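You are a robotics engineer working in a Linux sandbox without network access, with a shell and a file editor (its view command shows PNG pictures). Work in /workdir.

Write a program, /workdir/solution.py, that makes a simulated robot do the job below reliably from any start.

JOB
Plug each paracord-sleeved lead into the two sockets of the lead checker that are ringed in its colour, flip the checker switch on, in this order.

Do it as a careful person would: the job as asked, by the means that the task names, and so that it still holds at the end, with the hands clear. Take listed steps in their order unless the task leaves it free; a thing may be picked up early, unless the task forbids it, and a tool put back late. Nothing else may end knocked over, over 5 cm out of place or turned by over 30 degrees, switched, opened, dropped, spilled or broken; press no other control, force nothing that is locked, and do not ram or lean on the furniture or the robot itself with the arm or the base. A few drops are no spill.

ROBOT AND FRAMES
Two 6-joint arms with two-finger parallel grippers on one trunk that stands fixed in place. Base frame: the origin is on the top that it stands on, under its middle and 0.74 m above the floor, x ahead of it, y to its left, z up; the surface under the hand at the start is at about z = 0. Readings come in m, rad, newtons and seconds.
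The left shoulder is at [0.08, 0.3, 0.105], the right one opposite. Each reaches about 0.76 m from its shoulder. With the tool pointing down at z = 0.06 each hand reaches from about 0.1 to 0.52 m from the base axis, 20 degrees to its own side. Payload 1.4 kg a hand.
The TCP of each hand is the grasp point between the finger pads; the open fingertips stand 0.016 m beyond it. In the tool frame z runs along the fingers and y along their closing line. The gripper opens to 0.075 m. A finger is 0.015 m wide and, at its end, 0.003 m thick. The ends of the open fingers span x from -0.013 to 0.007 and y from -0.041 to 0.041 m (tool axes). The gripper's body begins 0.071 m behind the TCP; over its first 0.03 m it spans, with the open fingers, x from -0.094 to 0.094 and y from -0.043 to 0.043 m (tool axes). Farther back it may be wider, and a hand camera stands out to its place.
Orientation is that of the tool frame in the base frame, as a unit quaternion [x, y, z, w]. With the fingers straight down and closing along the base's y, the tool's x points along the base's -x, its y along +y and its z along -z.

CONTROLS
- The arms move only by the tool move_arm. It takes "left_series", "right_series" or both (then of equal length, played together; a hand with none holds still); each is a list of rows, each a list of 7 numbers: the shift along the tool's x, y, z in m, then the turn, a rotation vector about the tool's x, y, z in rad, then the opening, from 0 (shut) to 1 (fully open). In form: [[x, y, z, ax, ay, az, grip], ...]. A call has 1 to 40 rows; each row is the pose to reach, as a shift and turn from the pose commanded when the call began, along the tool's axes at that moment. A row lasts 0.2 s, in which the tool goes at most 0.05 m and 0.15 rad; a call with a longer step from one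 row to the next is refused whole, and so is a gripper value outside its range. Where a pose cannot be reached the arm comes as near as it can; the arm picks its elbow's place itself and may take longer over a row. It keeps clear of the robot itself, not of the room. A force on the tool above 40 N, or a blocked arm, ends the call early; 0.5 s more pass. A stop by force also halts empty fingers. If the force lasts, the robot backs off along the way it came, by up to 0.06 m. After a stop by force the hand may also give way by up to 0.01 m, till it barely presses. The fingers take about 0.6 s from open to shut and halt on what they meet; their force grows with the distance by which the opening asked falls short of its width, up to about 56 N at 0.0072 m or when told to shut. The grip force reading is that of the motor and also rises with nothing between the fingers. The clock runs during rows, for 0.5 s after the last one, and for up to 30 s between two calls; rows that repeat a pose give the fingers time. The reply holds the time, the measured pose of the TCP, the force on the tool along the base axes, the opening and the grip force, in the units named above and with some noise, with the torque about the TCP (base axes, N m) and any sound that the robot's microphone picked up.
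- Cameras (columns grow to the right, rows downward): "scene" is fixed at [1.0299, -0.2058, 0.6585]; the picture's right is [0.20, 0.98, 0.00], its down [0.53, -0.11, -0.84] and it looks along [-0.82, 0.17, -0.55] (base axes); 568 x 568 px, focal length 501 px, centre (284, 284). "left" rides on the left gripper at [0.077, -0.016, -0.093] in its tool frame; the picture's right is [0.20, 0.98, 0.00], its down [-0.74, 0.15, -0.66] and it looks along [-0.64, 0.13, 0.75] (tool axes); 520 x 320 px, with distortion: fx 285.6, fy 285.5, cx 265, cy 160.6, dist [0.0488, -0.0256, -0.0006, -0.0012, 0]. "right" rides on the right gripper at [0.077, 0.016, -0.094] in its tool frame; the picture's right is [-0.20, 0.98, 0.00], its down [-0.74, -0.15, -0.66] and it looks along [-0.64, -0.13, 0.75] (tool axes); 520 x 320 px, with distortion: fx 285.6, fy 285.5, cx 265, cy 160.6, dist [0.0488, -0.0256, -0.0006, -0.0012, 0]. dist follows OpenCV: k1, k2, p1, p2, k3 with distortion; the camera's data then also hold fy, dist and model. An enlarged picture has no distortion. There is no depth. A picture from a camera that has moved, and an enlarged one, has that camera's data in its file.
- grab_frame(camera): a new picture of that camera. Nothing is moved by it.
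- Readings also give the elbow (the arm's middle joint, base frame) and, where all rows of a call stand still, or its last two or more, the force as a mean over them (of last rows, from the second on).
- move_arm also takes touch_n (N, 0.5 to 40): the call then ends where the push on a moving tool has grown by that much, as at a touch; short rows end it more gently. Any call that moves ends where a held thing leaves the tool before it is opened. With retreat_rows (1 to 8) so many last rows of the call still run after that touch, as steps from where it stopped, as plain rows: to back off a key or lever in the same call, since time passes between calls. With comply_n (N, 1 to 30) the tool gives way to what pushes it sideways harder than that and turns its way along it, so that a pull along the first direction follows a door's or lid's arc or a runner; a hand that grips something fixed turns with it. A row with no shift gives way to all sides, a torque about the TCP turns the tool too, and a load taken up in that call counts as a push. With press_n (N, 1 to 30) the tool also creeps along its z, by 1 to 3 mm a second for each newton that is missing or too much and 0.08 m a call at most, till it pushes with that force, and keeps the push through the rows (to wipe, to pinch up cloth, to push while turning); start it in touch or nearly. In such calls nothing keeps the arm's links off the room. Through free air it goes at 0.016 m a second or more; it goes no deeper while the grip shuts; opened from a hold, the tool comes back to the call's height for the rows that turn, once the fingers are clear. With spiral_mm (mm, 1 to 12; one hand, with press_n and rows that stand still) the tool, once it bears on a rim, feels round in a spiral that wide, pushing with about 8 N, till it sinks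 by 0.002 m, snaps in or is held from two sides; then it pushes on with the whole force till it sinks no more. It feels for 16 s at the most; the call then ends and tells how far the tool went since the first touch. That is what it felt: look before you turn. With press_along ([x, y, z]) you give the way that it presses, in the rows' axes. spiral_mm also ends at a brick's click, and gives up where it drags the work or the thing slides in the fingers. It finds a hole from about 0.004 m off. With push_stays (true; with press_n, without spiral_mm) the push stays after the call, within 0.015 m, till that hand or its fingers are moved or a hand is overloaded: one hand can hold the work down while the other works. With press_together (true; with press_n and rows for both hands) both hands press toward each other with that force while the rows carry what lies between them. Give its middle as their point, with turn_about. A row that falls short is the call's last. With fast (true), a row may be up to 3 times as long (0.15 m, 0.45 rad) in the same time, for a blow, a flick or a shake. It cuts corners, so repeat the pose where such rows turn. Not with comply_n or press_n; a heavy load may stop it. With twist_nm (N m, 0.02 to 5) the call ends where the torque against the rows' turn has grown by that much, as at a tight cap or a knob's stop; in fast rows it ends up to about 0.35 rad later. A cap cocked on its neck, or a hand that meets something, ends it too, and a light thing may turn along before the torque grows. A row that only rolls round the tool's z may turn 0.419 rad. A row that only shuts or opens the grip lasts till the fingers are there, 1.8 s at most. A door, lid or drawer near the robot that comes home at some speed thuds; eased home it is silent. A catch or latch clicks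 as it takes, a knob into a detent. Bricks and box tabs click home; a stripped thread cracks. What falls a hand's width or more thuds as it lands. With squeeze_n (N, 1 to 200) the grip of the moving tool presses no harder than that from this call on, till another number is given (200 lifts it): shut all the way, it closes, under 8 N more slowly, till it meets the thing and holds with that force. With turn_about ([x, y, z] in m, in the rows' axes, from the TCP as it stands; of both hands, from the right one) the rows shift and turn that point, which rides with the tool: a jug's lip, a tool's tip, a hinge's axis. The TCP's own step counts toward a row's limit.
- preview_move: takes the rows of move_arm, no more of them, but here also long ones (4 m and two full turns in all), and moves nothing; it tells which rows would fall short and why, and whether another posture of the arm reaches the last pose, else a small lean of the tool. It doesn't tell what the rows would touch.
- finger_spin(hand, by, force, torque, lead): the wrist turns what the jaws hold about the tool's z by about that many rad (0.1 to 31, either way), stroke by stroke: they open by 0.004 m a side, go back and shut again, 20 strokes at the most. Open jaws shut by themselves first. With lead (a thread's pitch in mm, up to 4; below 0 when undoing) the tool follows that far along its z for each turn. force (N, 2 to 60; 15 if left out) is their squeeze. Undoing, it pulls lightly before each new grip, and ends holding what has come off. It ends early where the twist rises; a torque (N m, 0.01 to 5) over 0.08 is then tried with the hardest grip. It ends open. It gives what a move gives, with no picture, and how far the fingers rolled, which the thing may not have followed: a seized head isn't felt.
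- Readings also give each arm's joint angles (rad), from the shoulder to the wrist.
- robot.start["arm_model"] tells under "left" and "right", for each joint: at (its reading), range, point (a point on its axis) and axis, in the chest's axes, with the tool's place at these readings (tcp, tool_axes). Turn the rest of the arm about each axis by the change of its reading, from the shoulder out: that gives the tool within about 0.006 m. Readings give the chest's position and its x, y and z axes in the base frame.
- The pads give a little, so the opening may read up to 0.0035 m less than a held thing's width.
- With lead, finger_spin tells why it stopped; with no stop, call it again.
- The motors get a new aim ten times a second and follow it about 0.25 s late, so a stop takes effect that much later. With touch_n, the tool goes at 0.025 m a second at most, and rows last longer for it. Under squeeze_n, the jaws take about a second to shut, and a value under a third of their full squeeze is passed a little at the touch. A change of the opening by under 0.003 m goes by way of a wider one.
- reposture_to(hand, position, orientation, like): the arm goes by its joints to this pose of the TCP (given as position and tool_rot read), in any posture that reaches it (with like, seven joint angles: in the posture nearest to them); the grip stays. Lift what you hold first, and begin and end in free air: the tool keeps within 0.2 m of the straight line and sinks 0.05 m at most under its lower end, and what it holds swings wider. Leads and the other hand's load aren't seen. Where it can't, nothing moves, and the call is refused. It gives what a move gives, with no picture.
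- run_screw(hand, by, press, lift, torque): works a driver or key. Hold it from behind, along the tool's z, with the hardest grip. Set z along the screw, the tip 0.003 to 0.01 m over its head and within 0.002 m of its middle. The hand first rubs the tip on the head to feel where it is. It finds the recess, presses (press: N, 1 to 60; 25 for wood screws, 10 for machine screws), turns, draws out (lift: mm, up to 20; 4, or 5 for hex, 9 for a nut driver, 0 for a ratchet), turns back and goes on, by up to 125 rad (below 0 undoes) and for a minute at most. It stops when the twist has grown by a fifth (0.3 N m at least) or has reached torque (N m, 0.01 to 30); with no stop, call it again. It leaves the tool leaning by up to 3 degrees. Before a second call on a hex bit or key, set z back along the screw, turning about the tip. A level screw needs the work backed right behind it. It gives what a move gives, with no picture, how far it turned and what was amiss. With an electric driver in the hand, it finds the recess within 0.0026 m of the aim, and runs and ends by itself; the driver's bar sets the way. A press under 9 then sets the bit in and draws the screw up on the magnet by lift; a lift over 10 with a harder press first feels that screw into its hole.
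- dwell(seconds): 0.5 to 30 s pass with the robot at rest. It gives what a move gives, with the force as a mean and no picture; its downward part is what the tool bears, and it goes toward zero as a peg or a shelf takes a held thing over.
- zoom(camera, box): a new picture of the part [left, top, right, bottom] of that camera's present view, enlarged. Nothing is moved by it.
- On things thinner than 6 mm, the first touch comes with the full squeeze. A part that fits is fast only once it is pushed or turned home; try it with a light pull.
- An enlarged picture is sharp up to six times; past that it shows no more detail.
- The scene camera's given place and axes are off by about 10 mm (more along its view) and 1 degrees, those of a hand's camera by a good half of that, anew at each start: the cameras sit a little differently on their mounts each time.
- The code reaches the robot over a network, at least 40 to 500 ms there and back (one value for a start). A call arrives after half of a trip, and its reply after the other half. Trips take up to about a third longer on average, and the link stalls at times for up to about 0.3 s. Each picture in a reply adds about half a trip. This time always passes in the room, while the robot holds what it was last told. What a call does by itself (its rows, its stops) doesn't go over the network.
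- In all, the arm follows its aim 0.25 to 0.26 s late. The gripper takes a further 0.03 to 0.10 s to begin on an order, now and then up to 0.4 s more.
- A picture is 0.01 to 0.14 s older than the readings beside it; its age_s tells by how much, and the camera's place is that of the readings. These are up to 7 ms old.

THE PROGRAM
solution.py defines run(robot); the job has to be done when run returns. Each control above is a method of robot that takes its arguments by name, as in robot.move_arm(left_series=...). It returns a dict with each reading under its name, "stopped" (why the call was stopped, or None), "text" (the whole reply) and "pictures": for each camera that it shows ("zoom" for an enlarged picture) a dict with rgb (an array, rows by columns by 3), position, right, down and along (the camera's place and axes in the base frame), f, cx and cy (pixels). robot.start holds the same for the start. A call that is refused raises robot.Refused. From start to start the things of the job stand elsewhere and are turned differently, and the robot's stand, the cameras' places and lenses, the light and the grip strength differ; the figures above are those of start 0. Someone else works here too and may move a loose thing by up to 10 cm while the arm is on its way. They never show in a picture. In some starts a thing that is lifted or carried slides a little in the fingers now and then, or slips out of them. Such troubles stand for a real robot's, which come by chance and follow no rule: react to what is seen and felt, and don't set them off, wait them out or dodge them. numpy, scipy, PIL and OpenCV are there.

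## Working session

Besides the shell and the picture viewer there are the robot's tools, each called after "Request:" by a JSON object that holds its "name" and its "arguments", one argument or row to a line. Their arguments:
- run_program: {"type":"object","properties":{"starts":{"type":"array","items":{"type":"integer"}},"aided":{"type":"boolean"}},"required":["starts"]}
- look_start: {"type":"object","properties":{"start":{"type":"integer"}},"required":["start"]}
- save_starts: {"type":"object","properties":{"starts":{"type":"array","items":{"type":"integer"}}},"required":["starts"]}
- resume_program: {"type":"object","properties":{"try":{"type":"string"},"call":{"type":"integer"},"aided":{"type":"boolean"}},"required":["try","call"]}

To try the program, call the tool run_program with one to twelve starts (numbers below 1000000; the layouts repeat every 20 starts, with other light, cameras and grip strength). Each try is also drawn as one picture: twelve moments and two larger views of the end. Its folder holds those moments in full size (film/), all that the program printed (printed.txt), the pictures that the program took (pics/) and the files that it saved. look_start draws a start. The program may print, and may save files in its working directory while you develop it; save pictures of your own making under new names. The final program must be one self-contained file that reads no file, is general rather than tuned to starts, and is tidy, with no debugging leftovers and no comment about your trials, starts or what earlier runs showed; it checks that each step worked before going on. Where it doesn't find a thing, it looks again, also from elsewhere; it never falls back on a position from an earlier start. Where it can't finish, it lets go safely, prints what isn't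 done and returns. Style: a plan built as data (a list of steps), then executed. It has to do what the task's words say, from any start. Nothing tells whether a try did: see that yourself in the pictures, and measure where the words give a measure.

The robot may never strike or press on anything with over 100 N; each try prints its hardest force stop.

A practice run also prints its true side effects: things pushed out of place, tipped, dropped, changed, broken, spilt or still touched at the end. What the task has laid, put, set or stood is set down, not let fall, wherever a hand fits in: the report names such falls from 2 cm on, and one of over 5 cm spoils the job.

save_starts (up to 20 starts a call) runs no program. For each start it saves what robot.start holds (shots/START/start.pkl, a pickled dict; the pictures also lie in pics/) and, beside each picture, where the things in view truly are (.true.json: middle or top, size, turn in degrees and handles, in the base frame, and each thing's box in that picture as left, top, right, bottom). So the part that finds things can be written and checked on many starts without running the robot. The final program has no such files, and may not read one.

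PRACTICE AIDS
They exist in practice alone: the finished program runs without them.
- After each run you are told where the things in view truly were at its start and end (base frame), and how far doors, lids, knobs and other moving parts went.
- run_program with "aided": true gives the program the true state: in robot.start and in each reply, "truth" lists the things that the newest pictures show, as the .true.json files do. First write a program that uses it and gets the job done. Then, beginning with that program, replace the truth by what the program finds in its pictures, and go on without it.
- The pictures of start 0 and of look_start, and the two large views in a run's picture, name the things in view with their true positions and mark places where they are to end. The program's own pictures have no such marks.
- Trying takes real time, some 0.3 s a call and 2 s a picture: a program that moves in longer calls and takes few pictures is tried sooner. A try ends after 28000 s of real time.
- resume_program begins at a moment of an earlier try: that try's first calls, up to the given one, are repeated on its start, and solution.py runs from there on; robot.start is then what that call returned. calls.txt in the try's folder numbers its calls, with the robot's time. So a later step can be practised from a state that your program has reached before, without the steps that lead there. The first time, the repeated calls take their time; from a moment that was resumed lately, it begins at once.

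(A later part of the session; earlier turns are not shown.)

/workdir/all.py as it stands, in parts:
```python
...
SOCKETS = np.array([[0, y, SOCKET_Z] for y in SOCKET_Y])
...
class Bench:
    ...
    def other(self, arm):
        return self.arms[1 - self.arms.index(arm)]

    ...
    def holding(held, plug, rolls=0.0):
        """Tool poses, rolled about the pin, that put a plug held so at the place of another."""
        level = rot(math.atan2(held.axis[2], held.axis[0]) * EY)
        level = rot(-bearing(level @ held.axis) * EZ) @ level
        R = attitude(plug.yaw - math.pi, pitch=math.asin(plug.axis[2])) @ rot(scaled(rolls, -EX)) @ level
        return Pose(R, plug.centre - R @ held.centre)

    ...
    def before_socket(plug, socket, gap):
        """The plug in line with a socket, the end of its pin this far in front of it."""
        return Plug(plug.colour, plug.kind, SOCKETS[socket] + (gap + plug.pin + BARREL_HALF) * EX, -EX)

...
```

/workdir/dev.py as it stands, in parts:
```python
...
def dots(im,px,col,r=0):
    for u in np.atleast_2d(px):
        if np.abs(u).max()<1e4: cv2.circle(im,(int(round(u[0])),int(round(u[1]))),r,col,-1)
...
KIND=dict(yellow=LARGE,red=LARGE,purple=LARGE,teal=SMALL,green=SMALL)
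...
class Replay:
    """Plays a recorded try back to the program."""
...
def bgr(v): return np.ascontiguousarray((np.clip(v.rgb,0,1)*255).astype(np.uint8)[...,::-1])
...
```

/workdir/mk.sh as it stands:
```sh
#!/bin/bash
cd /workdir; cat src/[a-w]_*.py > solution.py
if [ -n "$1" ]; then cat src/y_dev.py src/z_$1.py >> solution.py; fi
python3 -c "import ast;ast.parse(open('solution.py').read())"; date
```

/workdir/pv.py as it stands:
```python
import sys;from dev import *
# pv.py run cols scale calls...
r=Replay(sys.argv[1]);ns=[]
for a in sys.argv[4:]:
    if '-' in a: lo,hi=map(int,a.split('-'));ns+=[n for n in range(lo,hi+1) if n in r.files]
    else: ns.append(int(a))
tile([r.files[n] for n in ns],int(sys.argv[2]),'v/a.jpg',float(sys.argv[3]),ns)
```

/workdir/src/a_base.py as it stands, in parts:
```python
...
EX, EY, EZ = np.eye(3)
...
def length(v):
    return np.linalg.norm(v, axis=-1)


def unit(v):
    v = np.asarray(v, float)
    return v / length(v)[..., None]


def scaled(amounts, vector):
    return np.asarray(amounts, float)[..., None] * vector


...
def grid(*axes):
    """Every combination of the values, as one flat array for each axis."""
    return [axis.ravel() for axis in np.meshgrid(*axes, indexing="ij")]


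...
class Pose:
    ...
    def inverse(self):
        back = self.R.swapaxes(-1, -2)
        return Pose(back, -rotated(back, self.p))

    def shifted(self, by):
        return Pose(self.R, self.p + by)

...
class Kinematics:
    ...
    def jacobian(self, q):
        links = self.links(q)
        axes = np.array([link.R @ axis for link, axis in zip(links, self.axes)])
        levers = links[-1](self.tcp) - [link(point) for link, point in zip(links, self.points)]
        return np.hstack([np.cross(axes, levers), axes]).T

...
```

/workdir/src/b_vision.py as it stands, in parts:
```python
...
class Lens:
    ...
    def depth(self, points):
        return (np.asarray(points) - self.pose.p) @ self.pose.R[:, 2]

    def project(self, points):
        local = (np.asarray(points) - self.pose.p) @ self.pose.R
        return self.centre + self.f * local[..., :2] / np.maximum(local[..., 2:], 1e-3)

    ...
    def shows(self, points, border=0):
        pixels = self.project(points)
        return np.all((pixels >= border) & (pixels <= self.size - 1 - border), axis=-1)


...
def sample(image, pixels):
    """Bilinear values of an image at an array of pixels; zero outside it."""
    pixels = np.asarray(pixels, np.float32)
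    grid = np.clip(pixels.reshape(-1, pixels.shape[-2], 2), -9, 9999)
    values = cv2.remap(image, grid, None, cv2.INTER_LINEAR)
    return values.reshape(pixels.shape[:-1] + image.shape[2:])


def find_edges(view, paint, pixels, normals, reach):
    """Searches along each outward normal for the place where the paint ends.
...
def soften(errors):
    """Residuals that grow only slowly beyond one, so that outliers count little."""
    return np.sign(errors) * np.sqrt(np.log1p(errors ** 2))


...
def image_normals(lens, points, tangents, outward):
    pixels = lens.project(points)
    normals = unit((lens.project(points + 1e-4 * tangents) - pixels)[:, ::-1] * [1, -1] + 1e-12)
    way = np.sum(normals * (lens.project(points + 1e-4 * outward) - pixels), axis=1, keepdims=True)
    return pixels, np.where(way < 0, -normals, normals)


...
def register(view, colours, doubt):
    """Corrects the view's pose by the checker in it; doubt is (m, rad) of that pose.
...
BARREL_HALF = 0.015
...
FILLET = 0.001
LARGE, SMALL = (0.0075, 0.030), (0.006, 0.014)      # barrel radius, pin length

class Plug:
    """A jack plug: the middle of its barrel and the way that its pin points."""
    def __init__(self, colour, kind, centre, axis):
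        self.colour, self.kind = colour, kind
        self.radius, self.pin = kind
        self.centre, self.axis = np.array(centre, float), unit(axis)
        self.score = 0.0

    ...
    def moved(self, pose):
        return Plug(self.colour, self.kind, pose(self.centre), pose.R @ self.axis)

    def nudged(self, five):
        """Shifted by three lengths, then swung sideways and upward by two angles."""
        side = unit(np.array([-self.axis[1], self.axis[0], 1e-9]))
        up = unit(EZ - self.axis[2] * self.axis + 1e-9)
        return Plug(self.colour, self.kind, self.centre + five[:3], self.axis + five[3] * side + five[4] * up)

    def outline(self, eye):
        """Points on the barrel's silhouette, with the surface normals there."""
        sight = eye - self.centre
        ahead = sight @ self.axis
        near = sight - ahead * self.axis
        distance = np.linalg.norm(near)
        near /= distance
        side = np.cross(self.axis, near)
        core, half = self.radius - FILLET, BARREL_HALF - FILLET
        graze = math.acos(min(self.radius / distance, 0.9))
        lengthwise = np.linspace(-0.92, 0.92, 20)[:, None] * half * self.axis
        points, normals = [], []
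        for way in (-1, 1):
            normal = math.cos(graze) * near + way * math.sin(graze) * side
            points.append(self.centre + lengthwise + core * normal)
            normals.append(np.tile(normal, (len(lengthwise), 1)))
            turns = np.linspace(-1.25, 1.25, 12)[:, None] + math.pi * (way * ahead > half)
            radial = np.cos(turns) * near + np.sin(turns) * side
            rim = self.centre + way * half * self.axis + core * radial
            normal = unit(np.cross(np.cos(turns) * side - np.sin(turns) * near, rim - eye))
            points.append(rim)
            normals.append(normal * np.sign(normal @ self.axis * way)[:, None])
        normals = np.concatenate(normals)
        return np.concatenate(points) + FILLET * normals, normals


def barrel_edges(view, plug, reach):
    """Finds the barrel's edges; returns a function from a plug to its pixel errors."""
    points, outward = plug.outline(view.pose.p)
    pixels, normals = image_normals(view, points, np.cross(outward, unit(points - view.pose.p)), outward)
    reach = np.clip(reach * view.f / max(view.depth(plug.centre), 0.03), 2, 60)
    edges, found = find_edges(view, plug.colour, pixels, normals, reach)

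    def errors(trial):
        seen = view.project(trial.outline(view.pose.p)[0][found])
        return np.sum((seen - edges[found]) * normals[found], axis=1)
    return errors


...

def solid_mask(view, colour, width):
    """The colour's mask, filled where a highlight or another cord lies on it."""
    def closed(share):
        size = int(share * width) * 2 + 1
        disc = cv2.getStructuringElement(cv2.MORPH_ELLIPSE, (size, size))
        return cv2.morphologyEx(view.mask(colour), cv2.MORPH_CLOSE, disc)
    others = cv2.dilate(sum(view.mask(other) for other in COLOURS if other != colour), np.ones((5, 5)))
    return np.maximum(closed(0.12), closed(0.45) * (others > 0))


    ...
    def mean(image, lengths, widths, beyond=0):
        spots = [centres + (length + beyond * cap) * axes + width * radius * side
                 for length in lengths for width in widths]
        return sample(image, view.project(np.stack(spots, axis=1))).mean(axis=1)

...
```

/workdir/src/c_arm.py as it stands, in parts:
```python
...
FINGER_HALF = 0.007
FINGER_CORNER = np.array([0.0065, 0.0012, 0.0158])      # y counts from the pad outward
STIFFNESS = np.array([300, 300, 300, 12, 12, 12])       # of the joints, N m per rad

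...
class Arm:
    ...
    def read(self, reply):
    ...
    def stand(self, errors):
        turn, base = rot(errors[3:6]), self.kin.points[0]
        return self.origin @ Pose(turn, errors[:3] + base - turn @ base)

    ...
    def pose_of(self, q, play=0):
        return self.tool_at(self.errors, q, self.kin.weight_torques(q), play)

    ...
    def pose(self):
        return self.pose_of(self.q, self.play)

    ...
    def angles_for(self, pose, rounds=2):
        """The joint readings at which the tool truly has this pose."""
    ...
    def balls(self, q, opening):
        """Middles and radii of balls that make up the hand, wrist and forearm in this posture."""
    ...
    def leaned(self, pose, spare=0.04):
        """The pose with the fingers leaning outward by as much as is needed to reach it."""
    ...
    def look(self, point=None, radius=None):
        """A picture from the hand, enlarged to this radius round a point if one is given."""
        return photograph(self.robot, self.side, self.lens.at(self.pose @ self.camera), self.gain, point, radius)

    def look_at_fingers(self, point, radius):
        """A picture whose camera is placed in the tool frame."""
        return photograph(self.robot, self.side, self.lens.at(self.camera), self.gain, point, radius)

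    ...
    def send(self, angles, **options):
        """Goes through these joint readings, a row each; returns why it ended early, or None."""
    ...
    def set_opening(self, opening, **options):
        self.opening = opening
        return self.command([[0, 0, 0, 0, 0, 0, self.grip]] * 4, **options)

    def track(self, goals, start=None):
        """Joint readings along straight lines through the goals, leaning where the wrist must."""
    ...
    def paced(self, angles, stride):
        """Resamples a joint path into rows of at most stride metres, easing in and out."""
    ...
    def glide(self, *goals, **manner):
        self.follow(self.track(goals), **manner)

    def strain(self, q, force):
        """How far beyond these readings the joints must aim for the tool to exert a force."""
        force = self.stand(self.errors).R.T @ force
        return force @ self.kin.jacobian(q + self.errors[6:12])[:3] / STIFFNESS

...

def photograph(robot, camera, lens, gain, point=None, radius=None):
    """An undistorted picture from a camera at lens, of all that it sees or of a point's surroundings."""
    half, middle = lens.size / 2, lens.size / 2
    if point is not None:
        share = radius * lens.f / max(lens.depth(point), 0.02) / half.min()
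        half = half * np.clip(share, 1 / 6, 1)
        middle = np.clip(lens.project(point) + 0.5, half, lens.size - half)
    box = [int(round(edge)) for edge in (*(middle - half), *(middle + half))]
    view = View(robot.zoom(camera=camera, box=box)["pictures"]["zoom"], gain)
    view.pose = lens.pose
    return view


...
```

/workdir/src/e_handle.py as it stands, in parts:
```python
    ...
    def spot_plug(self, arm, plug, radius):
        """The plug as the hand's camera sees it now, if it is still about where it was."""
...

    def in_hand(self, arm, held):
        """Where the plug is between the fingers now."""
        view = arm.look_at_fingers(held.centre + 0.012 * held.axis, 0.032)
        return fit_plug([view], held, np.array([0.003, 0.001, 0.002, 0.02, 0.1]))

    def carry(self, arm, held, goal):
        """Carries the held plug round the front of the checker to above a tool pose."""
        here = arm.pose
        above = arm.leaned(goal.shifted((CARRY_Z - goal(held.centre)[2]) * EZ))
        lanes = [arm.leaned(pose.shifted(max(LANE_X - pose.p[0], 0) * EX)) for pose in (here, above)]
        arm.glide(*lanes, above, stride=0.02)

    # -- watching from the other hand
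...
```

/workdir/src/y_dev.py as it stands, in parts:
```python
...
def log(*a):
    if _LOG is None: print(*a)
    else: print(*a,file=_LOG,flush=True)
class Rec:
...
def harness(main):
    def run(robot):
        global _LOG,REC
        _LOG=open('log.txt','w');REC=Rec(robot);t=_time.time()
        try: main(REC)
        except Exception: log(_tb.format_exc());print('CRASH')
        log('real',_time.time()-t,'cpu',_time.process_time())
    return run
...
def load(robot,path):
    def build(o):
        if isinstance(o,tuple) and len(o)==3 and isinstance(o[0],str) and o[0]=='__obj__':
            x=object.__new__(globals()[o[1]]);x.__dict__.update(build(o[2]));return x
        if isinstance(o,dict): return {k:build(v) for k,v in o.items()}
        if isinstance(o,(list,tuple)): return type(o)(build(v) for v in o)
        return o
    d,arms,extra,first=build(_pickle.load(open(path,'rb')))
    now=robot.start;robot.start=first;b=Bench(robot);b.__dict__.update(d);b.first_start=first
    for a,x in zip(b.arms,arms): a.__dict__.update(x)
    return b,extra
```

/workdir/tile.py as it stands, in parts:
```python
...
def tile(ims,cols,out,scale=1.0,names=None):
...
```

```bash
cd /workdir && cat runs/008*/log.txt
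```

```text
settled ax [-4.33 -2.9 ] tip [ 4.24 -1.49 -0.18] call 1
settled ax [-0.38 -0.69] tip [ 4.26  0.84 -0.46] call 2
settled ax [ 0.66 -1.52] tip [ 4.62 -1.06  1.18] call 3
F -0.1 w [-0.72 -0.19  1.82 -0.01 -0.24  0.03] ft [ 0.89 -1.8  -0.2 ] q3 -0.43 ax [0.59 5.31] tip [ 1.34  1.7  -0.93] call 4
F -0.1 w [-7.26  4.53  0.03 -1.18 -1.7   0.29] ft [ 2.29 -1.01 -0.3 ] q3 -0.43 ax [3.94 3.07] tip [-0.64  1.45 -1.35] call 5
F -0.1 w [-10.59   8.05  -2.87  -2.02  -2.4    0.43] ft [ 2.49 -1.31 -0.5 ] q3 -0.44 ax [3.05 0.11] tip [-1.94  0.56 -0.6 ] call 6
F 1.0 w [-5.14  1.29 -0.52 -0.38 -0.89  0.15] ft [ 3.8  -0.52  2.2 ] q3 -0.42 ax [ 3.1  -1.03] tip [-3.2   0.59 -0.47] call 7
F 1.4 w [ 8.8  -8.3   4.33  2.15  2.21 -0.31] ft [ 0.99 -1.21  0.2 ] q3 -0.41 ax [ 7.94 13.17] tip [-9.43  0.91  0.67] call 9
F 0.9 w [-15.66  12.54  -5.14  -3.08  -3.28   0.68] ft [ 4.8  -0.42  2.1 ] q3 -0.42 ax [6.92 8.54] tip [-12.55   0.62   0.5 ] call 10
F 1.3 w [ 0.32 -4.86  0.49  1.09  0.49 -0.12] ft [ 4.8  -0.42  4.1 ] q3 -0.44 ax [ 2.2  -7.03] tip [-12.76   0.34  -0.1 ] call 11
F 2.3 w [-12.95   7.84  -4.28  -2.    -2.3    0.44] ft [ 4.59 -1.22  2.2 ] q3 -0.42 ax [ 4.05 -1.89] tip [-13.77   0.53   0.34] call 12
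F 3.0 w [-13.69  11.    -5.15  -2.68  -2.37   0.58] ft [ 4.   -0.42  1.2 ] q3 -0.40 ax [7.99 1.78] tip [-16.34   0.77   0.66] call 14
F 2.5 w [-16.17  10.23  -4.87  -2.58  -2.97   0.59] ft [ 5.2  -0.93  2.1 ] q3 -0.41 ax [5.95 7.03] tip [-18.93   0.99   0.62] call 15
F 2.5 w [-16.22  10.56  -5.63  -2.69  -2.97   0.6 ] ft [ 6.1  -0.43  3.2 ] q3 -0.42 ax [ 8.07 -1.4 ] tip [-19.68   0.8    0.32] call 16
F 3.5 w [-15.23   6.92  -4.76  -1.87  -2.47   0.44] ft [ 5.7  -0.93  1.1 ] q3 -0.41 ax [ 6.29 -2.11] tip [-20.13   1.06   0.4 ] call 17
F 4.6 w [-12.04   3.28  -3.03  -0.97  -1.53   0.26] ft [6.5  0.67 0.  ] q3 -0.39 ax [ 4.09 -2.15] tip [-20.88   1.1    0.29] call 19
F 5.6 w [-13.08   4.16  -3.13  -1.15  -1.56   0.31] ft [7.51 2.06 1.2 ] q3 -0.38 ax [ 6.07 -1.47] tip [-21.98   1.19   0.3 ] call 20
F 6.6 w [-17.07   5.83  -4.68  -1.62  -2.17   0.38] ft [10.8  -0.25  1.9 ] q3 -0.37 ax [ 5.09 -2.87] tip [-22.38   1.23   0.54] call 21
F 7.9 w [-5.96 -3.57 -1.2   0.76  0.57 -0.04] ft [11.59 -1.36  3.3 ] q3 -0.35 ax [ 6.14 -7.07] tip [-23.35   1.26   0.66] call 22
F 9.0 w [-13.21   0.21  -2.49  -0.26  -0.77   0.12] ft [12.3  -0.76  4.2 ] q3 -0.34 ax [ 4.1  -4.47] tip [-24.02   1.74   0.47] call 24
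F 9.9 w [-7.64 -2.98 -0.01  0.66  0.58 -0.06] ft [11.2  -0.46  2.4 ] q3 -0.32 ax [ 4.04 -0.77] tip [-26.58   1.5    0.43] call 25
F 9.5 w [-13.47   5.07  -2.06  -1.24  -0.9    0.29] ft [10.9  -0.15  1.1 ] q3 -0.33 ax [5.87 5.9 ] tip [-30.56   1.68   0.52] call 26
  [27] {'heard': 'snap'}
F 9.1 w [-14.72   5.28  -3.    -1.34  -1.2    0.32] ft [12.49 -1.56  1.4 ] q3 -0.34 ax [5.93 4.01] tip [-33.73   1.6    0.71] call 27
F 9.3 w [-14.45   0.67  -2.83  -0.37  -0.97   0.18] ft [13.2   0.53  3.7 ] q3 -0.35 ax [ 7.11 -4.61] tip [-34.14   1.54   0.5 ] call 29
F 10.4 w [-17.07   0.94  -3.37  -0.49  -1.26   0.2 ] ft [10.8   0.65 -1.8 ] q3 -0.33 ax [ 7.27 -4.61] tip [-34.29   1.71   0.6 ] call 30
F 11.7 w [-11.13  -4.23  -0.44   0.86   0.3   -0.02] ft [15.5   0.02  3.3 ] q3 -0.32 ax [ 9.11 -7.28] tip [-34.73   1.81   0.1 ] call 31
F 13.0 w [-16.19  -1.27  -1.49   0.09  -0.54   0.11] ft [17.3   0.11  4.3 ] q3 -0.30 ax [ 9.11 -6.09] tip [-35.01   1.99   0.07] call 32
F 14.5 w [-11.49  -7.03   1.1    1.53   0.81  -0.11] ft [15.91  2.62  1.5 ] q3 -0.28 ax [10.93 -7.32] tip [-35.52   2.19  -0.21] call 34
F 16.0 w [-10.6   -7.09   1.04   1.59   1.33  -0.12] ft [17.52  3.31  2.7 ] q3 -0.26 ax [ 12.13 -10.86] tip [-36.08   2.56  -0.25] call 35
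F 17.5 w [-16.62  -2.62  -0.96   0.46   0.32   0.07] ft [21.5  -0.01  2.  ] q3 -0.24 ax [ 13.11 -11.03] tip [-36.34   2.89  -0.17] call 36
F 19.0 w [-16.37  -2.69  -0.21   0.55   0.66   0.08] ft [22.81  2.79  2.6 ] q3 -0.22 ax [ 15.92 -10.98] tip [-37.04   2.81  -0.37] call 37
F 20.4 w [-25.49   2.64  -2.83  -0.87  -1.01   0.3 ] ft [22.11  1.39  1.8 ] q3 -0.20 ax [14.83 -9.13] tip [-37.33   3.01  -0.18] call 39
F 21.8 w [-19.89  -3.7   -1.06   0.7    0.57   0.06] ft [26.4   0.57  0.5 ] q3 -0.18 ax [ 15.98 -10.35] tip [-37.94   3.41   0.14] call 40
relaxed ax [ 10.68 -28.51] tip [-32.22  -0.2   -0.75] call 42
pull 2 w [ 6.03 -5.98  1.72  1.39  1.19 -0.2 ] ax [  3.33 -18.08] tip [-28.97  -0.22  -1.14] call 44
pull 4 w [ 3.04  1.35  0.24 -0.33 -0.16  0.06] ax [ 2.23 -7.61] tip [-27.95  -0.34  -0.93] call 45
pull 6 w [-0.22  8.21 -1.81 -1.96 -1.44  0.33] ax [ 2.17 -4.8 ] tip [-27.47  -0.52  -0.91] call 46
pull 9 w [12.98 -5.8   2.72  1.39  1.02 -0.25] ax [ 0.27 -6.29] tip [-26.39  -0.52  -1.01] call 47
pull 12 w [10.6  -3.13 -0.1   0.66  0.06 -0.04] ax [  4.38 -18.33] tip [-21.96  -1.09  -1.  ] call 48
  [49] {'heard': 'pop'}
pull 15 w [-4.72  5.74 -6.31 -1.61 -1.55  0.  ] ax [ -22.44 -240.19] tip [ 36.79 -17.43  -9.82] call 49
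real 64.91449570655823 cpu 1.616006955
```

```bash
cd /workdir && python3 pv.py 007_start2 3 0.8 71 73 77 80 86 89 106 110 113 116 120 123
```

```text
(no output)
```

View /workdir/v/a.jpg

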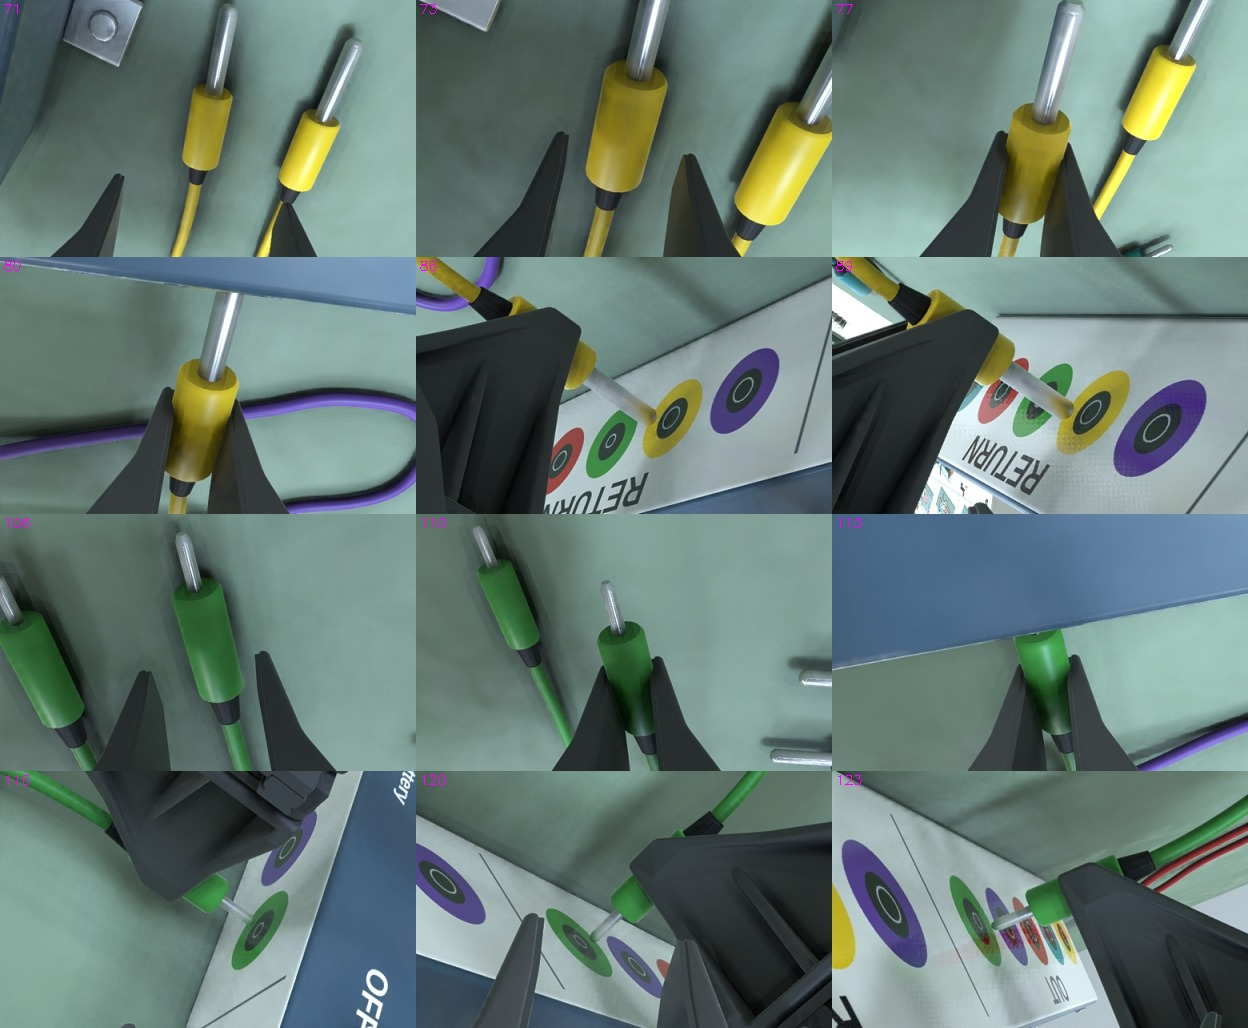

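```bash
cd /workdir && python3 - <<'E'
s=open('src/b_vision.py').read()
a=s.index('def barrel_edges');b=s.index('def solid_mask')
s=s[:a]+'''def outline_errors(view, outline, edges, normals, found):
    """A function from a plug to the pixel errors of its outline against the edges found."""
    def errors(plug):
        seen = view.project(outline(plug, view.pose.p)[0][found])
        return np.sum((seen - edges[found]) * normals[found], axis=1)
    return errors


def barrel_edges(view, plug, reach, shown):
    """Finds the barrel's edges; returns their errors and how many were looked for."""
    points, outward = plug.outline(view.pose.p)
    pixels, normals = image_normals(view, points, np.cross(outward, unit(points - view.pose.p)), outward)
    edges, found = find_edges(view, plug.colour, pixels, normals, reach)
    wanted = shown(points) if shown else np.ones(len(points), bool)
    return outline_errors(view, Plug.outline, edges, normals, found & wanted), wanted.sum()


def pin_edges(view, plug, reach):
    """Finds the pin as the pair of straight edges with most contrast; returns their errors."""
    points, outward = plug.pin_outline(view.pose.p)
    pixels, normals = image_normals(view, points, plug.axis, outward)
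    across = normals * np.sign(normals @ normals[0])[:, None]
    share = np.tile(np.linspace(0, 1, len(points) // 2), 2)
    starts, ends = grid(*[np.arange(-reach, reach + 0.1, max(reach / 20, 0.25))] * 2)
    lines = pixels + scaled(np.outer(starts, 1 - share) + np.outer(ends, share), across)
    contrast = length(sample(view.tint, lines + normals) - sample(view.tint, lines - normals))
    best = np.sqrt(contrast).mean(axis=1).argmax()
    return outline_errors(view, Plug.pin_outline, lines[best], normals, view.shows(pixels, 4) & (contrast[best] > 0.008))


def fit_plug(views, guess, doubt, reaches=(0.004, 0.002, 0.001), shown=None, with_pin=False):
    """Fits a plug to its outlines in the views; doubt holds the five spreads of the guess.

    Its score is the share of the barrel's outline that agrees, in the worst view.
    """
    x, plug = np.zeros(5), guess
    for reach in reaches:
        barrels, pins = [], []
        for view in views:
            pixels = np.clip(reach * view.f / max(view.depth(plug.centre), 0.03), 2, 60)
            barrels.append((*barrel_edges(view, plug, pixels, shown), max(0.5, 0.15 * pixels)))
            if with_pin and reach < 0.0025:
                pins.append((pin_edges(view, plug, 0.8 * pixels), 0, 2 * barrels[-1][2]))

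        def cost(x):
            trial = guess.nudged(x * doubt)
            return np.concatenate([soften(errors(trial) / scale) for errors, _, scale in barrels + pins] + [x])
        x = least_squares(cost, x, method="lm", max_nfev=60).x
        plug = guess.nudged(x * doubt)
    plug.score = min(np.sum(np.abs(errors(plug)) < 2 * scale) / max(count, 1) for errors, count, scale in barrels)
    return plug


'''+s[b:]
s=s.replace('''        return np.concatenate(points) + FILLET * normals, normals
''','''        return np.concatenate(points) + FILLET * normals, normals

    def pin_outline(self, eye):
        middles = self.centre + scaled(BARREL_HALF + np.linspace(0.001, self.pin - 0.003, 12), self.axis)
        normals = np.repeat(scaled([-1, 1], unit(np.cross(self.axis, eye - self.centre))), len(middles), axis=0)
        return np.tile(middles, (2, 1)) + self.pin_radius * normals, normals
''')
s=s.replace("LARGE, SMALL = (0.0075, 0.030), (0.006, 0.014)      # barrel radius, pin length","LARGE, SMALL = (0.0075, 0.030, 0.003175), (0.006, 0.014, 0.00175)       # barrel radius, pin length, pin radius")
s=s.replace("self.radius, self.pin = kind","self.radius, self.pin, self.pin_radius = kind")
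s=s.replace("np.linspace(-1.25, 1.25, 12)","np.linspace(-1.25, 1.25, 18)")
open('src/b_vision.py','w').write(s)
s=open('src/e_handle.py').read()
a=s.index('    def in_hand');b=s.index('    def carry')
s=s[:a]+'''    def in_hand(self, arm, held):
        """Where the plug is between the fingers now."""
        view = arm.look_at_fingers(held.centre + 0.5 * held.pin * held.axis, 0.021 + 0.55 * held.pin)

        def shown(points):
            sights = view.pose.p - points
            behind = FINGER_HALF + 0.001 - points[:, 0]
            leaving = points[:, 1] + sights[:, 1] * behind / sights[:, 0]
            return (behind < 0) | (np.maximum(np.abs(points[:, 1]), np.abs(leaving)) < arm.width / 2 - 0.0005)
        return fit_plug([view], held, np.array([0.003, 0.0005, 0.001, 0.02, 0.05]), shown=shown, with_pin=True)

'''+s[b:]
open('src/e_handle.py','w').write(s)
s=open('src/y_dev.py').read()
s=s.replace("x.__dict__.update(build(o[2]));return x","""x.__dict__.update(build(o[2]))
            if o[1]=='Plug': x=Plug(x.colour,LARGE if x.radius>0.007 else SMALL,x.centre,x.axis)
            return x""").replace("    return b,extra","    b.kinds={c:LARGE if k[0]>0.007 else SMALL for c,k in b.kinds.items()}\n    return b,extra")
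open('src/y_dev.py','w').write(s)
E
cat >> dev.py <<'E'
exec(open('/workdir/src/y_dev.py').read())
np.set_printoptions(precision=2,suppress=True,linewidth=200)
def seek(r,b,n):
    """set the replay just before call n"""
    for nm,k,rep in r.calls[:n-1]:
        for a in b.arms:
            if f'{a.side}_series' in k and not isinstance(rep,str): a.read(rep);a.aim=a.q
    r.n=n-1
def draw(v,p,col=(0,0,255),im=None):
    im=bgr(v) if im is None else im
    dots(im,v.project(p.outline(v.pose.p)[0]),col);dots(im,v.project(p.pin_outline(v.pose.p)[0]),col);dots(im,v.project(p.tip),col,1);return im
def show(tag,p): print(tag,'c',p.centre*1000,'ax',p.axis*1000,'tip',p.tip*1000,'score %.2f'%p.score)
E
cat > t17.py <<'E'
from dev import *
import dev
ims=[];op=dev.photograph
def ph(*a):
    dev.V=op(*a);return dev.V
dev.photograph=ph
for run,side,col,hov,n,obs in(('007_start0',0,'yellow',(71,73),77,(83,86,89)),('007_start0',1,'green',(104,106),110,(116,119,122)),('007_start2',0,'yellow',(71,73),77,(83,86,89)),('007_start2',1,'green',(104,106),110,(116,120,123))):
    r=Replay(run);b,x=load(r,f'runs/{run}/state_aimed_{col}.pkl');arm=b.arms[side];w=b.other(arm);k=KIND[col]
    seek(r,b,n-2);g=Plug(col,k,[.002,0,.0168-k[0]],EX).moved(arm.pose)
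    for h in hov:
        seek(r,b,h);p=b.spot_plug(arm,g,0.03);show('hover',p)
    seek(r,b,n-1);h=p.moved(arm.pose.inverse());show('by grasp',h);print('tcp z',arm.pose.p[2]*1e3)
    seek(r,b,n);h=b.in_hand(arm,Plug(col,k,h.centre*[1,0,1],h.axis*[1,0,1]));show('own',h);ims.append(draw(dev.V,h)[:,130:390])
    vs=[]
    for o in obs:
        seek(r,b,o);v=w.look();register(v,b.colours,(0.001,0.003));vs.append(v)
    mid,rad=arm.balls(arm.q,arm.width)
    p=fit_plug(vs,h.moved(arm.pose),np.array([.003,.003,.003,.02,.03]),(.004,.002,.001,.0007),with_pin=True);show('obs',p.moved(arm.pose.inverse()));print()
    ims+=[draw(v,p)[:,90:430] for v in vs]
tile(ims,4,'v/a.jpg')
E
python3 t17.py
```

```text
hover c [137.35 296.58   6.9 ] ax [-868.64  495.42    4.33] tip [ 98.26 318.87   7.09] score 0.89
hover c [137.79 297.21   7.93] ax [-870.91  491.06   19.31] tip [ 98.6 319.3   8.8] score 0.88
by grasp c [ 3.36 -0.07  8.91] ax [999.84  -2.97 -17.51] tip [48.35 -0.21  8.12] score 0.00
tcp z 16.832445651103807Traceback (most recent call last):
  File "/workdir/t17.py", line 13, in <module>
    seek(r,b,n);h=b.in_hand(arm,Plug(col,k,h.centre*[1,0,1],h.axis*[1,0,1]));show('own',h);ims.append(draw(dev.V,h)[:,130:390])
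                  ~~~~~~~~~^^^^^^^^^^^^^^^^^^^^^^^^^^^^^^^^^^^^^^^^^^^^^^^^^
  File "/workdir/all.py", line 1254, in in_hand
    return fit_plug([view], held, np.array([0.003, 0.0005, 0.001, 0.02, 0.05]), shown=shown, with_pin=True)
  File "/workdir/all.py", line 529, in fit_plug
    pins.append((pin_edges(view, plug, 0.8 * pixels), 0, 2 * barrels[-1][2]))
                 ~~~~~~~~~^^^^^^^^^^^^^^^^^^^^^^^^^^
  File "/workdir/all.py", line 514, in pin_edges
    return outline_errors(view, Plug.pin_outline, lines[best], normals, view.shows(pixels, 4) & (contrast[best] > 0.008))
                                                                        ~~~~~~~~~~^^^^^^^^^^^
  File "/workdir/all.py", line 231, in shows
    pixels = self.project(points)
  File "/workdir/all.py", line 219, in project
    local = (np.asarray(points) - self.pose.p) @ self.pose.R
             ~~~~~~~~~~~~~~~~~~~^~~~~~~~~~~~~
ValueError: operands could not be broadcast together with shapes (24,2) (3,) 
```

View /workdir/v/a.jpg

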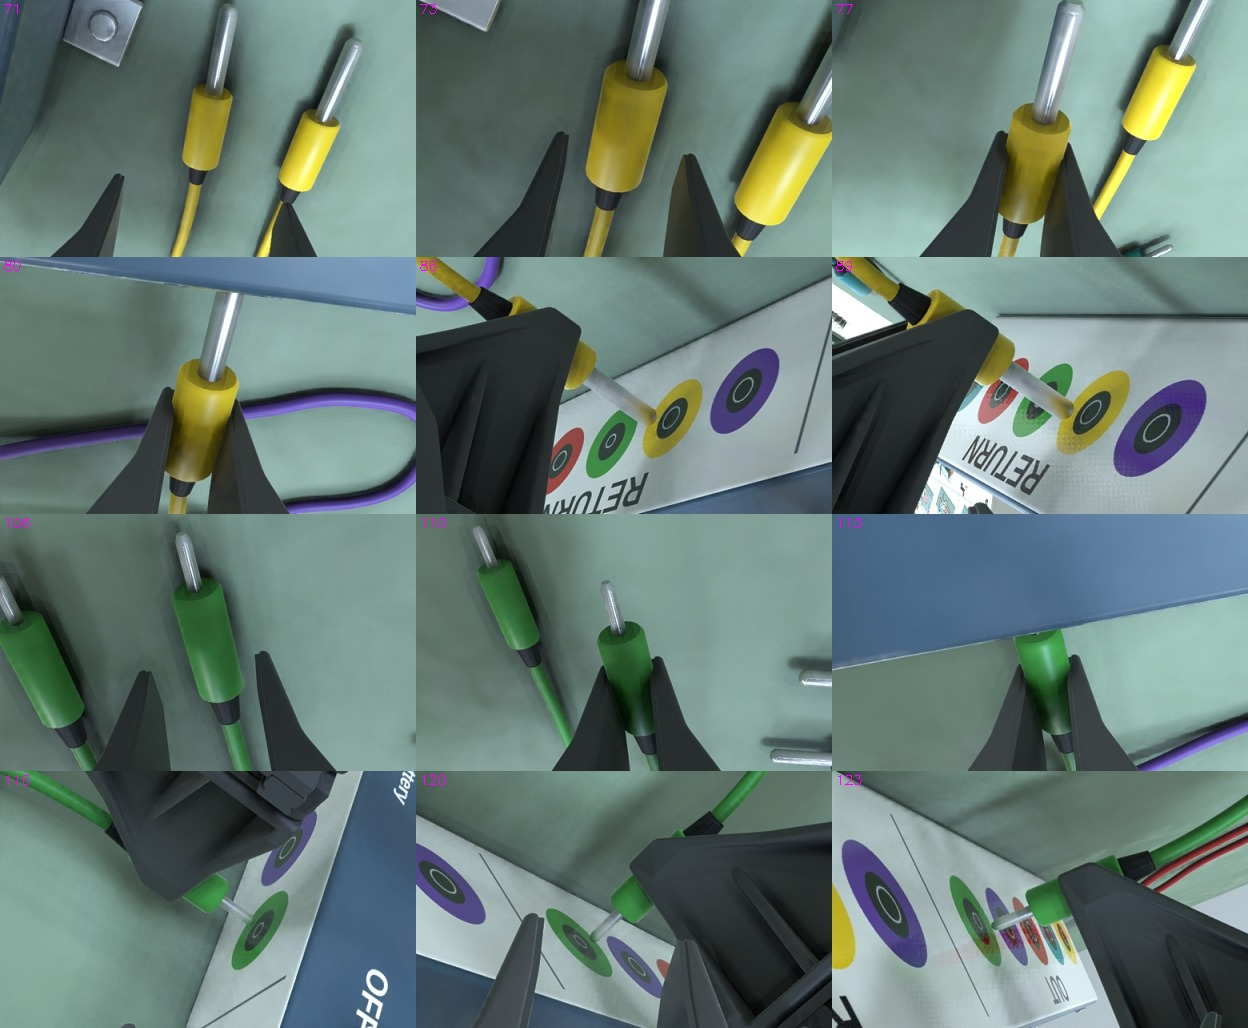

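```bash
cd /workdir && sed -i 's/view.shows(pixels, 4) & (contrast/view.shows(points, 4) \& (contrast/' src/b_vision.py && python3 t17.py
```

```text
hover c [137.35 296.58   6.9 ] ax [-868.64  495.42    4.33] tip [ 98.26 318.87   7.09] score 0.89
hover c [137.79 297.21   7.93] ax [-870.91  491.06   19.31] tip [ 98.6 319.3   8.8] score 0.88
by grasp c [ 3.36 -0.07  8.91] ax [999.84  -2.97 -17.51] tip [48.35 -0.21  8.12] score 0.00
tcp z 16.832445651103807
own c [ 3.18 -0.03  9.96] ax [999.81  -1.02 -19.43] tip [48.17 -0.08  9.09] score 0.79
obs c [3.1  0.37 9.11] ax [999.99   3.69  -3.6 ] tip [48.1   0.53  8.94] score 0.00

hover c [  76.59 -194.53    4.94] ax [-981.5   191.02  -12.75] tip [  48.12 -188.99    4.58] score 0.88
hover c [  76.83 -195.36    5.16] ax [-980.79  194.9    -8.13] tip [  48.39 -189.71    4.93] score 0.87
by grasp c [ 1.44 -0.1  11.36] ax [999.96   0.22   9.36] tip [30.44 -0.09 11.63] score 0.00
tcp z 16.523911291043728
own c [ 1.7  -0.05 11.99] ax [999.98  -5.22   4.15] tip [30.7  -0.2  12.11] score 0.76
obs c [ 3.12  0.94 10.01] ax [999.92   9.52   8.27] tip [32.11  1.22 10.25] score 0.00

hover c [-36.72 260.8    5.82] ax [-952.87 -303.37   -2.49] tip [-79.6  247.15   5.71] score 0.89
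hover c [-37.15 260.91   6.71] ax [-951.39 -307.81   10.55] tip [-79.96 247.06   7.18] score 0.86
by grasp c [ 0.42  0.54 10.67] ax [999.95   5.36  -7.86] tip [45.42  0.78 10.31] score 0.00
tcp z 17.375747694187137
own c [ 0.4   0.25 10.97] ax [999.92   4.34 -11.56] tip [45.4   0.45 10.45] score 0.68
obs c [1.44 0.91 9.94] ax [999.92 -10.19  -6.97] tip [46.44  0.45  9.62] score 0.00

hover c [ 113.22 -163.87    3.96] ax [-842.09 -539.27   -8.79] tip [  88.8  -179.5     3.71] score 0.89
hover c [ 112.89 -163.57    4.77] ax [-842.44 -538.79    2.99] tip [  88.46 -179.19    4.86] score 0.87
by grasp c [ 2.91  0.72 12.06] ax [999.99   1.23  -3.33] tip [31.91  0.76 11.97] score 0.00
tcp z 16.835542794219997
own c [ 2.25 -0.31 12.47] ax [999.99   4.28  -1.61] tip [31.25 -0.18 12.42] score 0.68
obs c [ 4.    0.21 11.13] ax [999.53  30.7   -1.95] tip [32.99  1.1  11.07] score 0.00
```

View /workdir/v/a.jpg

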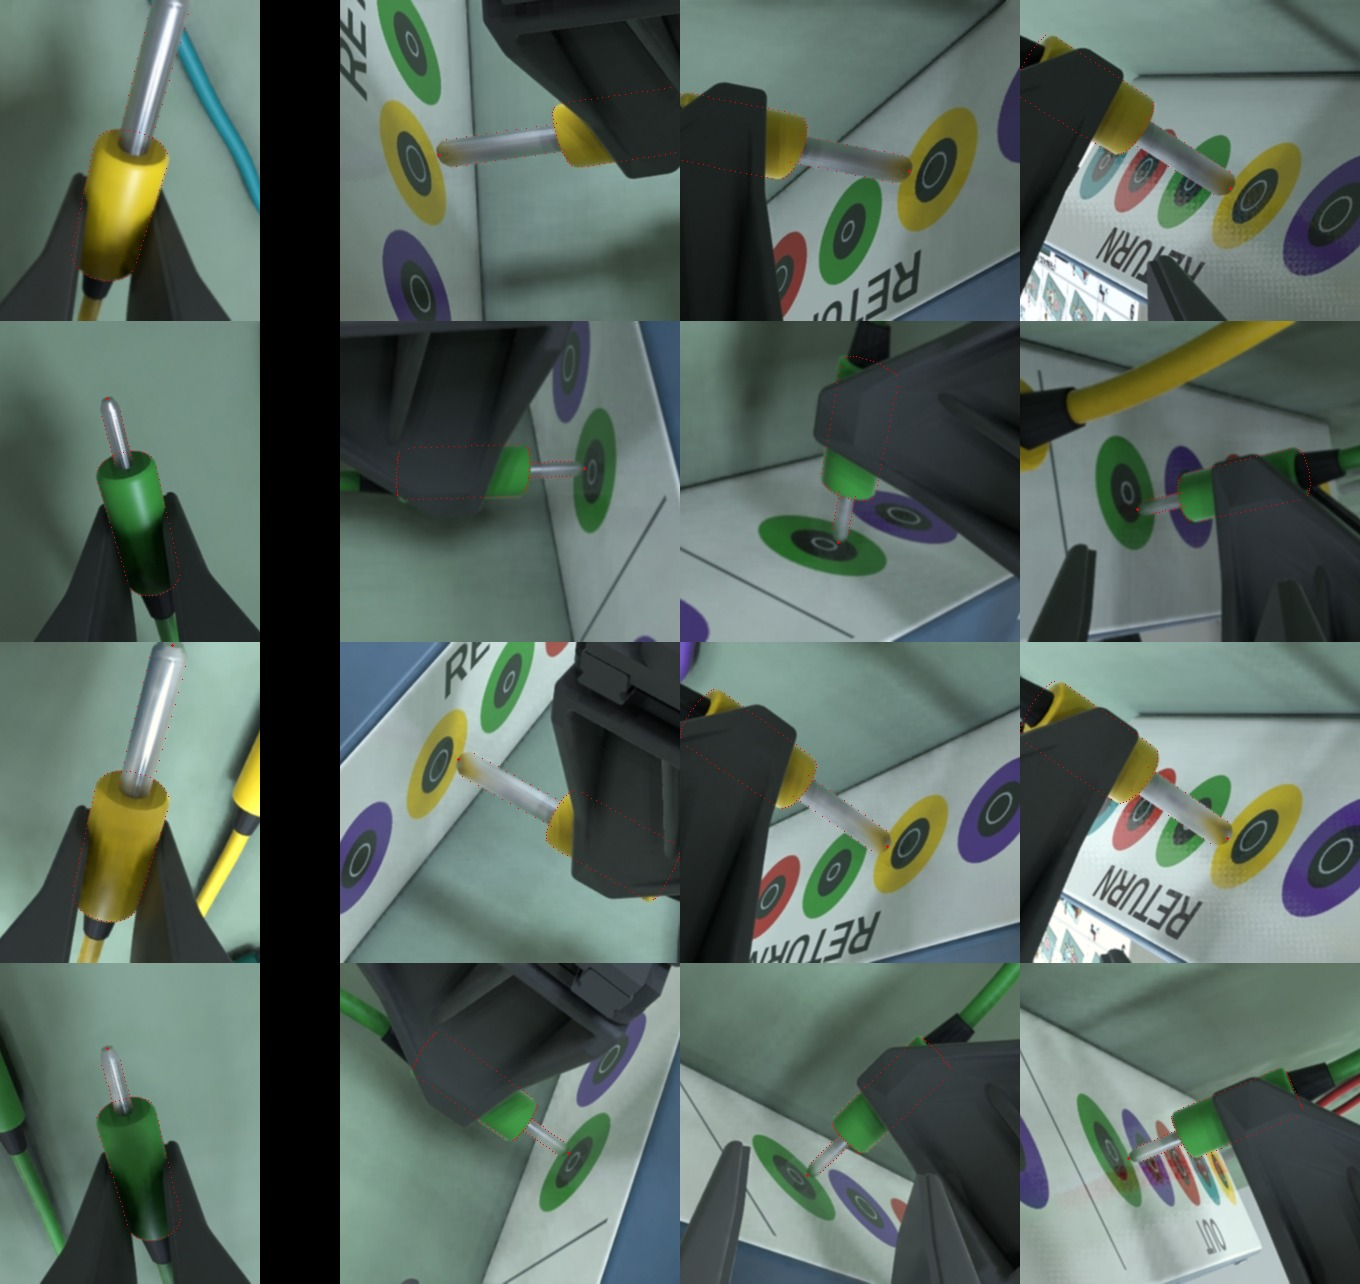

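```bash
cd /workdir && python3 - <<'E'
s=open('src/c_arm.py').read()
a=s.index('    def strain(');b=s.index('\n\ndef photograph')
s=s[:a]+'''    def strains(self, q, force):
        """How far the motors, and the links beyond them, give when the tool exerts a force."""
        torques = force @ self.stand(self.errors).R @ self.kin.jacobian(q + self.errors[6:12])[:3]
        return torques / STIFFNESS, torques * [0, *self.errors[18:22], 0]

    def braced(self, pose, force):
        """The aim with which the tool has this pose while it exerts this force."""
        q = self.angles_for(pose)
        return q + sum(self.strains(q, force))

    def pressing(self, way):
        """The force that the tool exerts this way, judged by how far the joints trail, and its pose under it."""
        motors, links = self.strains(self.q, way)
        force = (self.aim - self.q) @ motors / (motors @ motors)
        return force, self.pose_of(self.q - force * links, self.play)
'''+s[b:]
s=s.replace("12, 12, 12])","14, 14, 14])")
open('src/c_arm.py','w').write(s)
E
cat > src/z_exp3.py <<'E'
def main(robot):
    b,x=load(robot,'/workdir/runs/007_start0/state_aimed_green.pkl')
    for a in b.arms:a.aim=a.q
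    roll,socket=x['roll'],x['socket'];arm=b.arms[x['side']];w=b.other(arm);SOCK=SOCKETS[socket]
    held=Plug('green',SMALL,[.00312,.00094,.01],[1,.0095,.0083])
    def state():
        F,p=arm.pressing(-EX);p=held.moved(p);return F,(p.tip-SOCK)*1000,p.axis[1:]*1000
    at=lambda g:b.holding(held,b.before_socket(held,socket,g),roll)
    res=[]
    for k in range(4):
        d=np.random.randn(3)*.003*[0,1,1];A=arm.angles_for(at(0.008));amp=(1,1,2,2)[k]
        shake=[(1 - i // 2 / 10) * (-1) ** (i // 2) for i in range(20)]
        arm.send(np.concatenate([arm.paced(arm.track([at(0.008).shifted(d),at(0.008)]),.005),A+amp*scaled(shake+[0,0],np.array([.006,.006,-.006,.008,.008,.008]))]))
        log('settle',amp,(arm.q-arm.aim)*1000,state());res.append(arm.q-arm.aim)
    arm.aim=arm.aim+np.mean(res[2:],axis=0)
    for dz in (-3,-2,-1,0,1,2,3):
        for dy in (-3,-2,-1,0,1,2,3):
            if abs(dy)+abs(dz)>4:continue
            off=np.array([0,dy,dz])/1000
            arm.glide(arm.pose.shifted((0.006-state()[1][0]/1000)*EX),at(.007).shifted(off),at(.001).shifted(off),stride=.003);s0=state()
            arm.send(np.array([arm.braced(at(-.001).shifted(off),-f*EX) for f in (0,1,2,3,4,4)]));s1=state()
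            log(dy,dz,'free',s0[1],'pressed F %.1f'%s1[0],s1[1],s1[2])
            arm.glide(at(s1[1][0]/1000).shifted(off),at(.004).shifted(off),stride=.004)
            for f in (2,4,6,9,12):
                if state()[1][0]>0: break
                arm.send(arm.paced(np.array([arm.braced(at(0),f*EX)]*2),.01));log('  pull',f,state())
    arm.glide(at(.007),at(.001),stride=.003)
    F=0
    for k in range(30):
        g=state()[1][0]/1000
        tr=arm.send(arm.paced(np.array([arm.braced(at(g-.002),-F*EX)]*2),0.01))
        F=state()[0];log(state(),arm.force)
        if g-state()[1][0]/1000<0.001:F+=1
        if tr or F>18:break
    w.look(SOCK+0.02*EX,0.04)
    arm.glide(at(state()[1][0]/1000),stride=0.01);log('relaxed',state())
    arm.set_opening(0.019);log('open',state());arm.glide(arm.leaned(arm.pose.shifted([0.004,0,0.04])),stride=0.01);w.look(SOCK+0.02*EX,0.04)
run=harness(main)
E
./mk.sh exp3
```

```text
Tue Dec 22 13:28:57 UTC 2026
```

Request:
{"name": "resume_program", "arguments": {
  "try": "007_start0",
  "call": 123
}}

```text
start 0: the program ran to its end; ended at 613 s after 131 calls; force stops 0; side effects: none; picture: runs/009_start0/film.png
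truly, at the start (base frame, m): yellow lead middle [0.479, 0.184, 0.003]; yellow plug middle [0.356, 0.229, 0.008], turned 60.0 degrees; yellow plug middle [0.378, 0.267, 0.008], turned 60.0 degrees; teal lead middle [0.39, 0.31, 0.003]; teal plug middle [0.279, 0.257, 0.006], turned 106.0 degrees; teal plug middle [0.267, 0.299, 0.006], turned 106.0 degrees; red lead middle [0.339, -0.386, 0.003]; red plug middle [0.233, -0.463, 0.008], turned 117.0 degrees; red plug middle [0.213, -0.424, 0.008], turned 117.0 degrees; purple lead middle [0.496, -0.055, 0.003]; purple plug middle [0.52, -0.184, 0.008], turned -180.0 degrees; purple plug middle [0.476, -0.184, 0.008], turned -180.0 degrees; green lead middle [0.447, -0.231, 0.003]; green plug middle [0.323, -0.229, 0.006], turned 79.0 degrees; green plug middle [0.332, -0.186, 0.006], turned 79.0 degrees; checker switch middle [0.225, -0.013, 0.079], slid to 0.0 (shut 0.0, open 0.018)
truly, at the end (base frame, m): yellow lead middle [0.401, 0.04, 0.01]; yellow plug middle [0.39, 0.177, 0.008], turned 5.0 degrees; yellow plug middle [0.266, 0.033, 0.034], turned 90.0 degrees; teal lead middle [0.39, 0.31, 0.003]; teal plug middle [0.279, 0.257, 0.006], turned 106.0 degrees; teal plug middle [0.267, 0.299, 0.006], turned 106.0 degrees; red lead middle [0.339, -0.386, 0.003]; red plug middle [0.233, -0.463, 0.008], turned 117.0 degrees; red plug middle [0.213, -0.424, 0.008], turned 117.0 degrees; purple lead middle [0.509, -0.038, 0.003]; purple plug middle [0.518, -0.178, 0.008], turned 177.0 degrees; purple plug middle [0.432, -0.144, 0.008], turned 159.0 degrees; green lead middle [0.403, -0.129, 0.006]; green plug middle [0.277, -0.074, 0.006], turned -101.0 degrees; green plug middle [0.294, -0.207, 0.006],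 turned -69.0 degrees
truly, parts that move: checker switch slides from 0 (shut) to 18 (open) mm: 0 at the start, 0 to 0 on the way, 0 at the end
```

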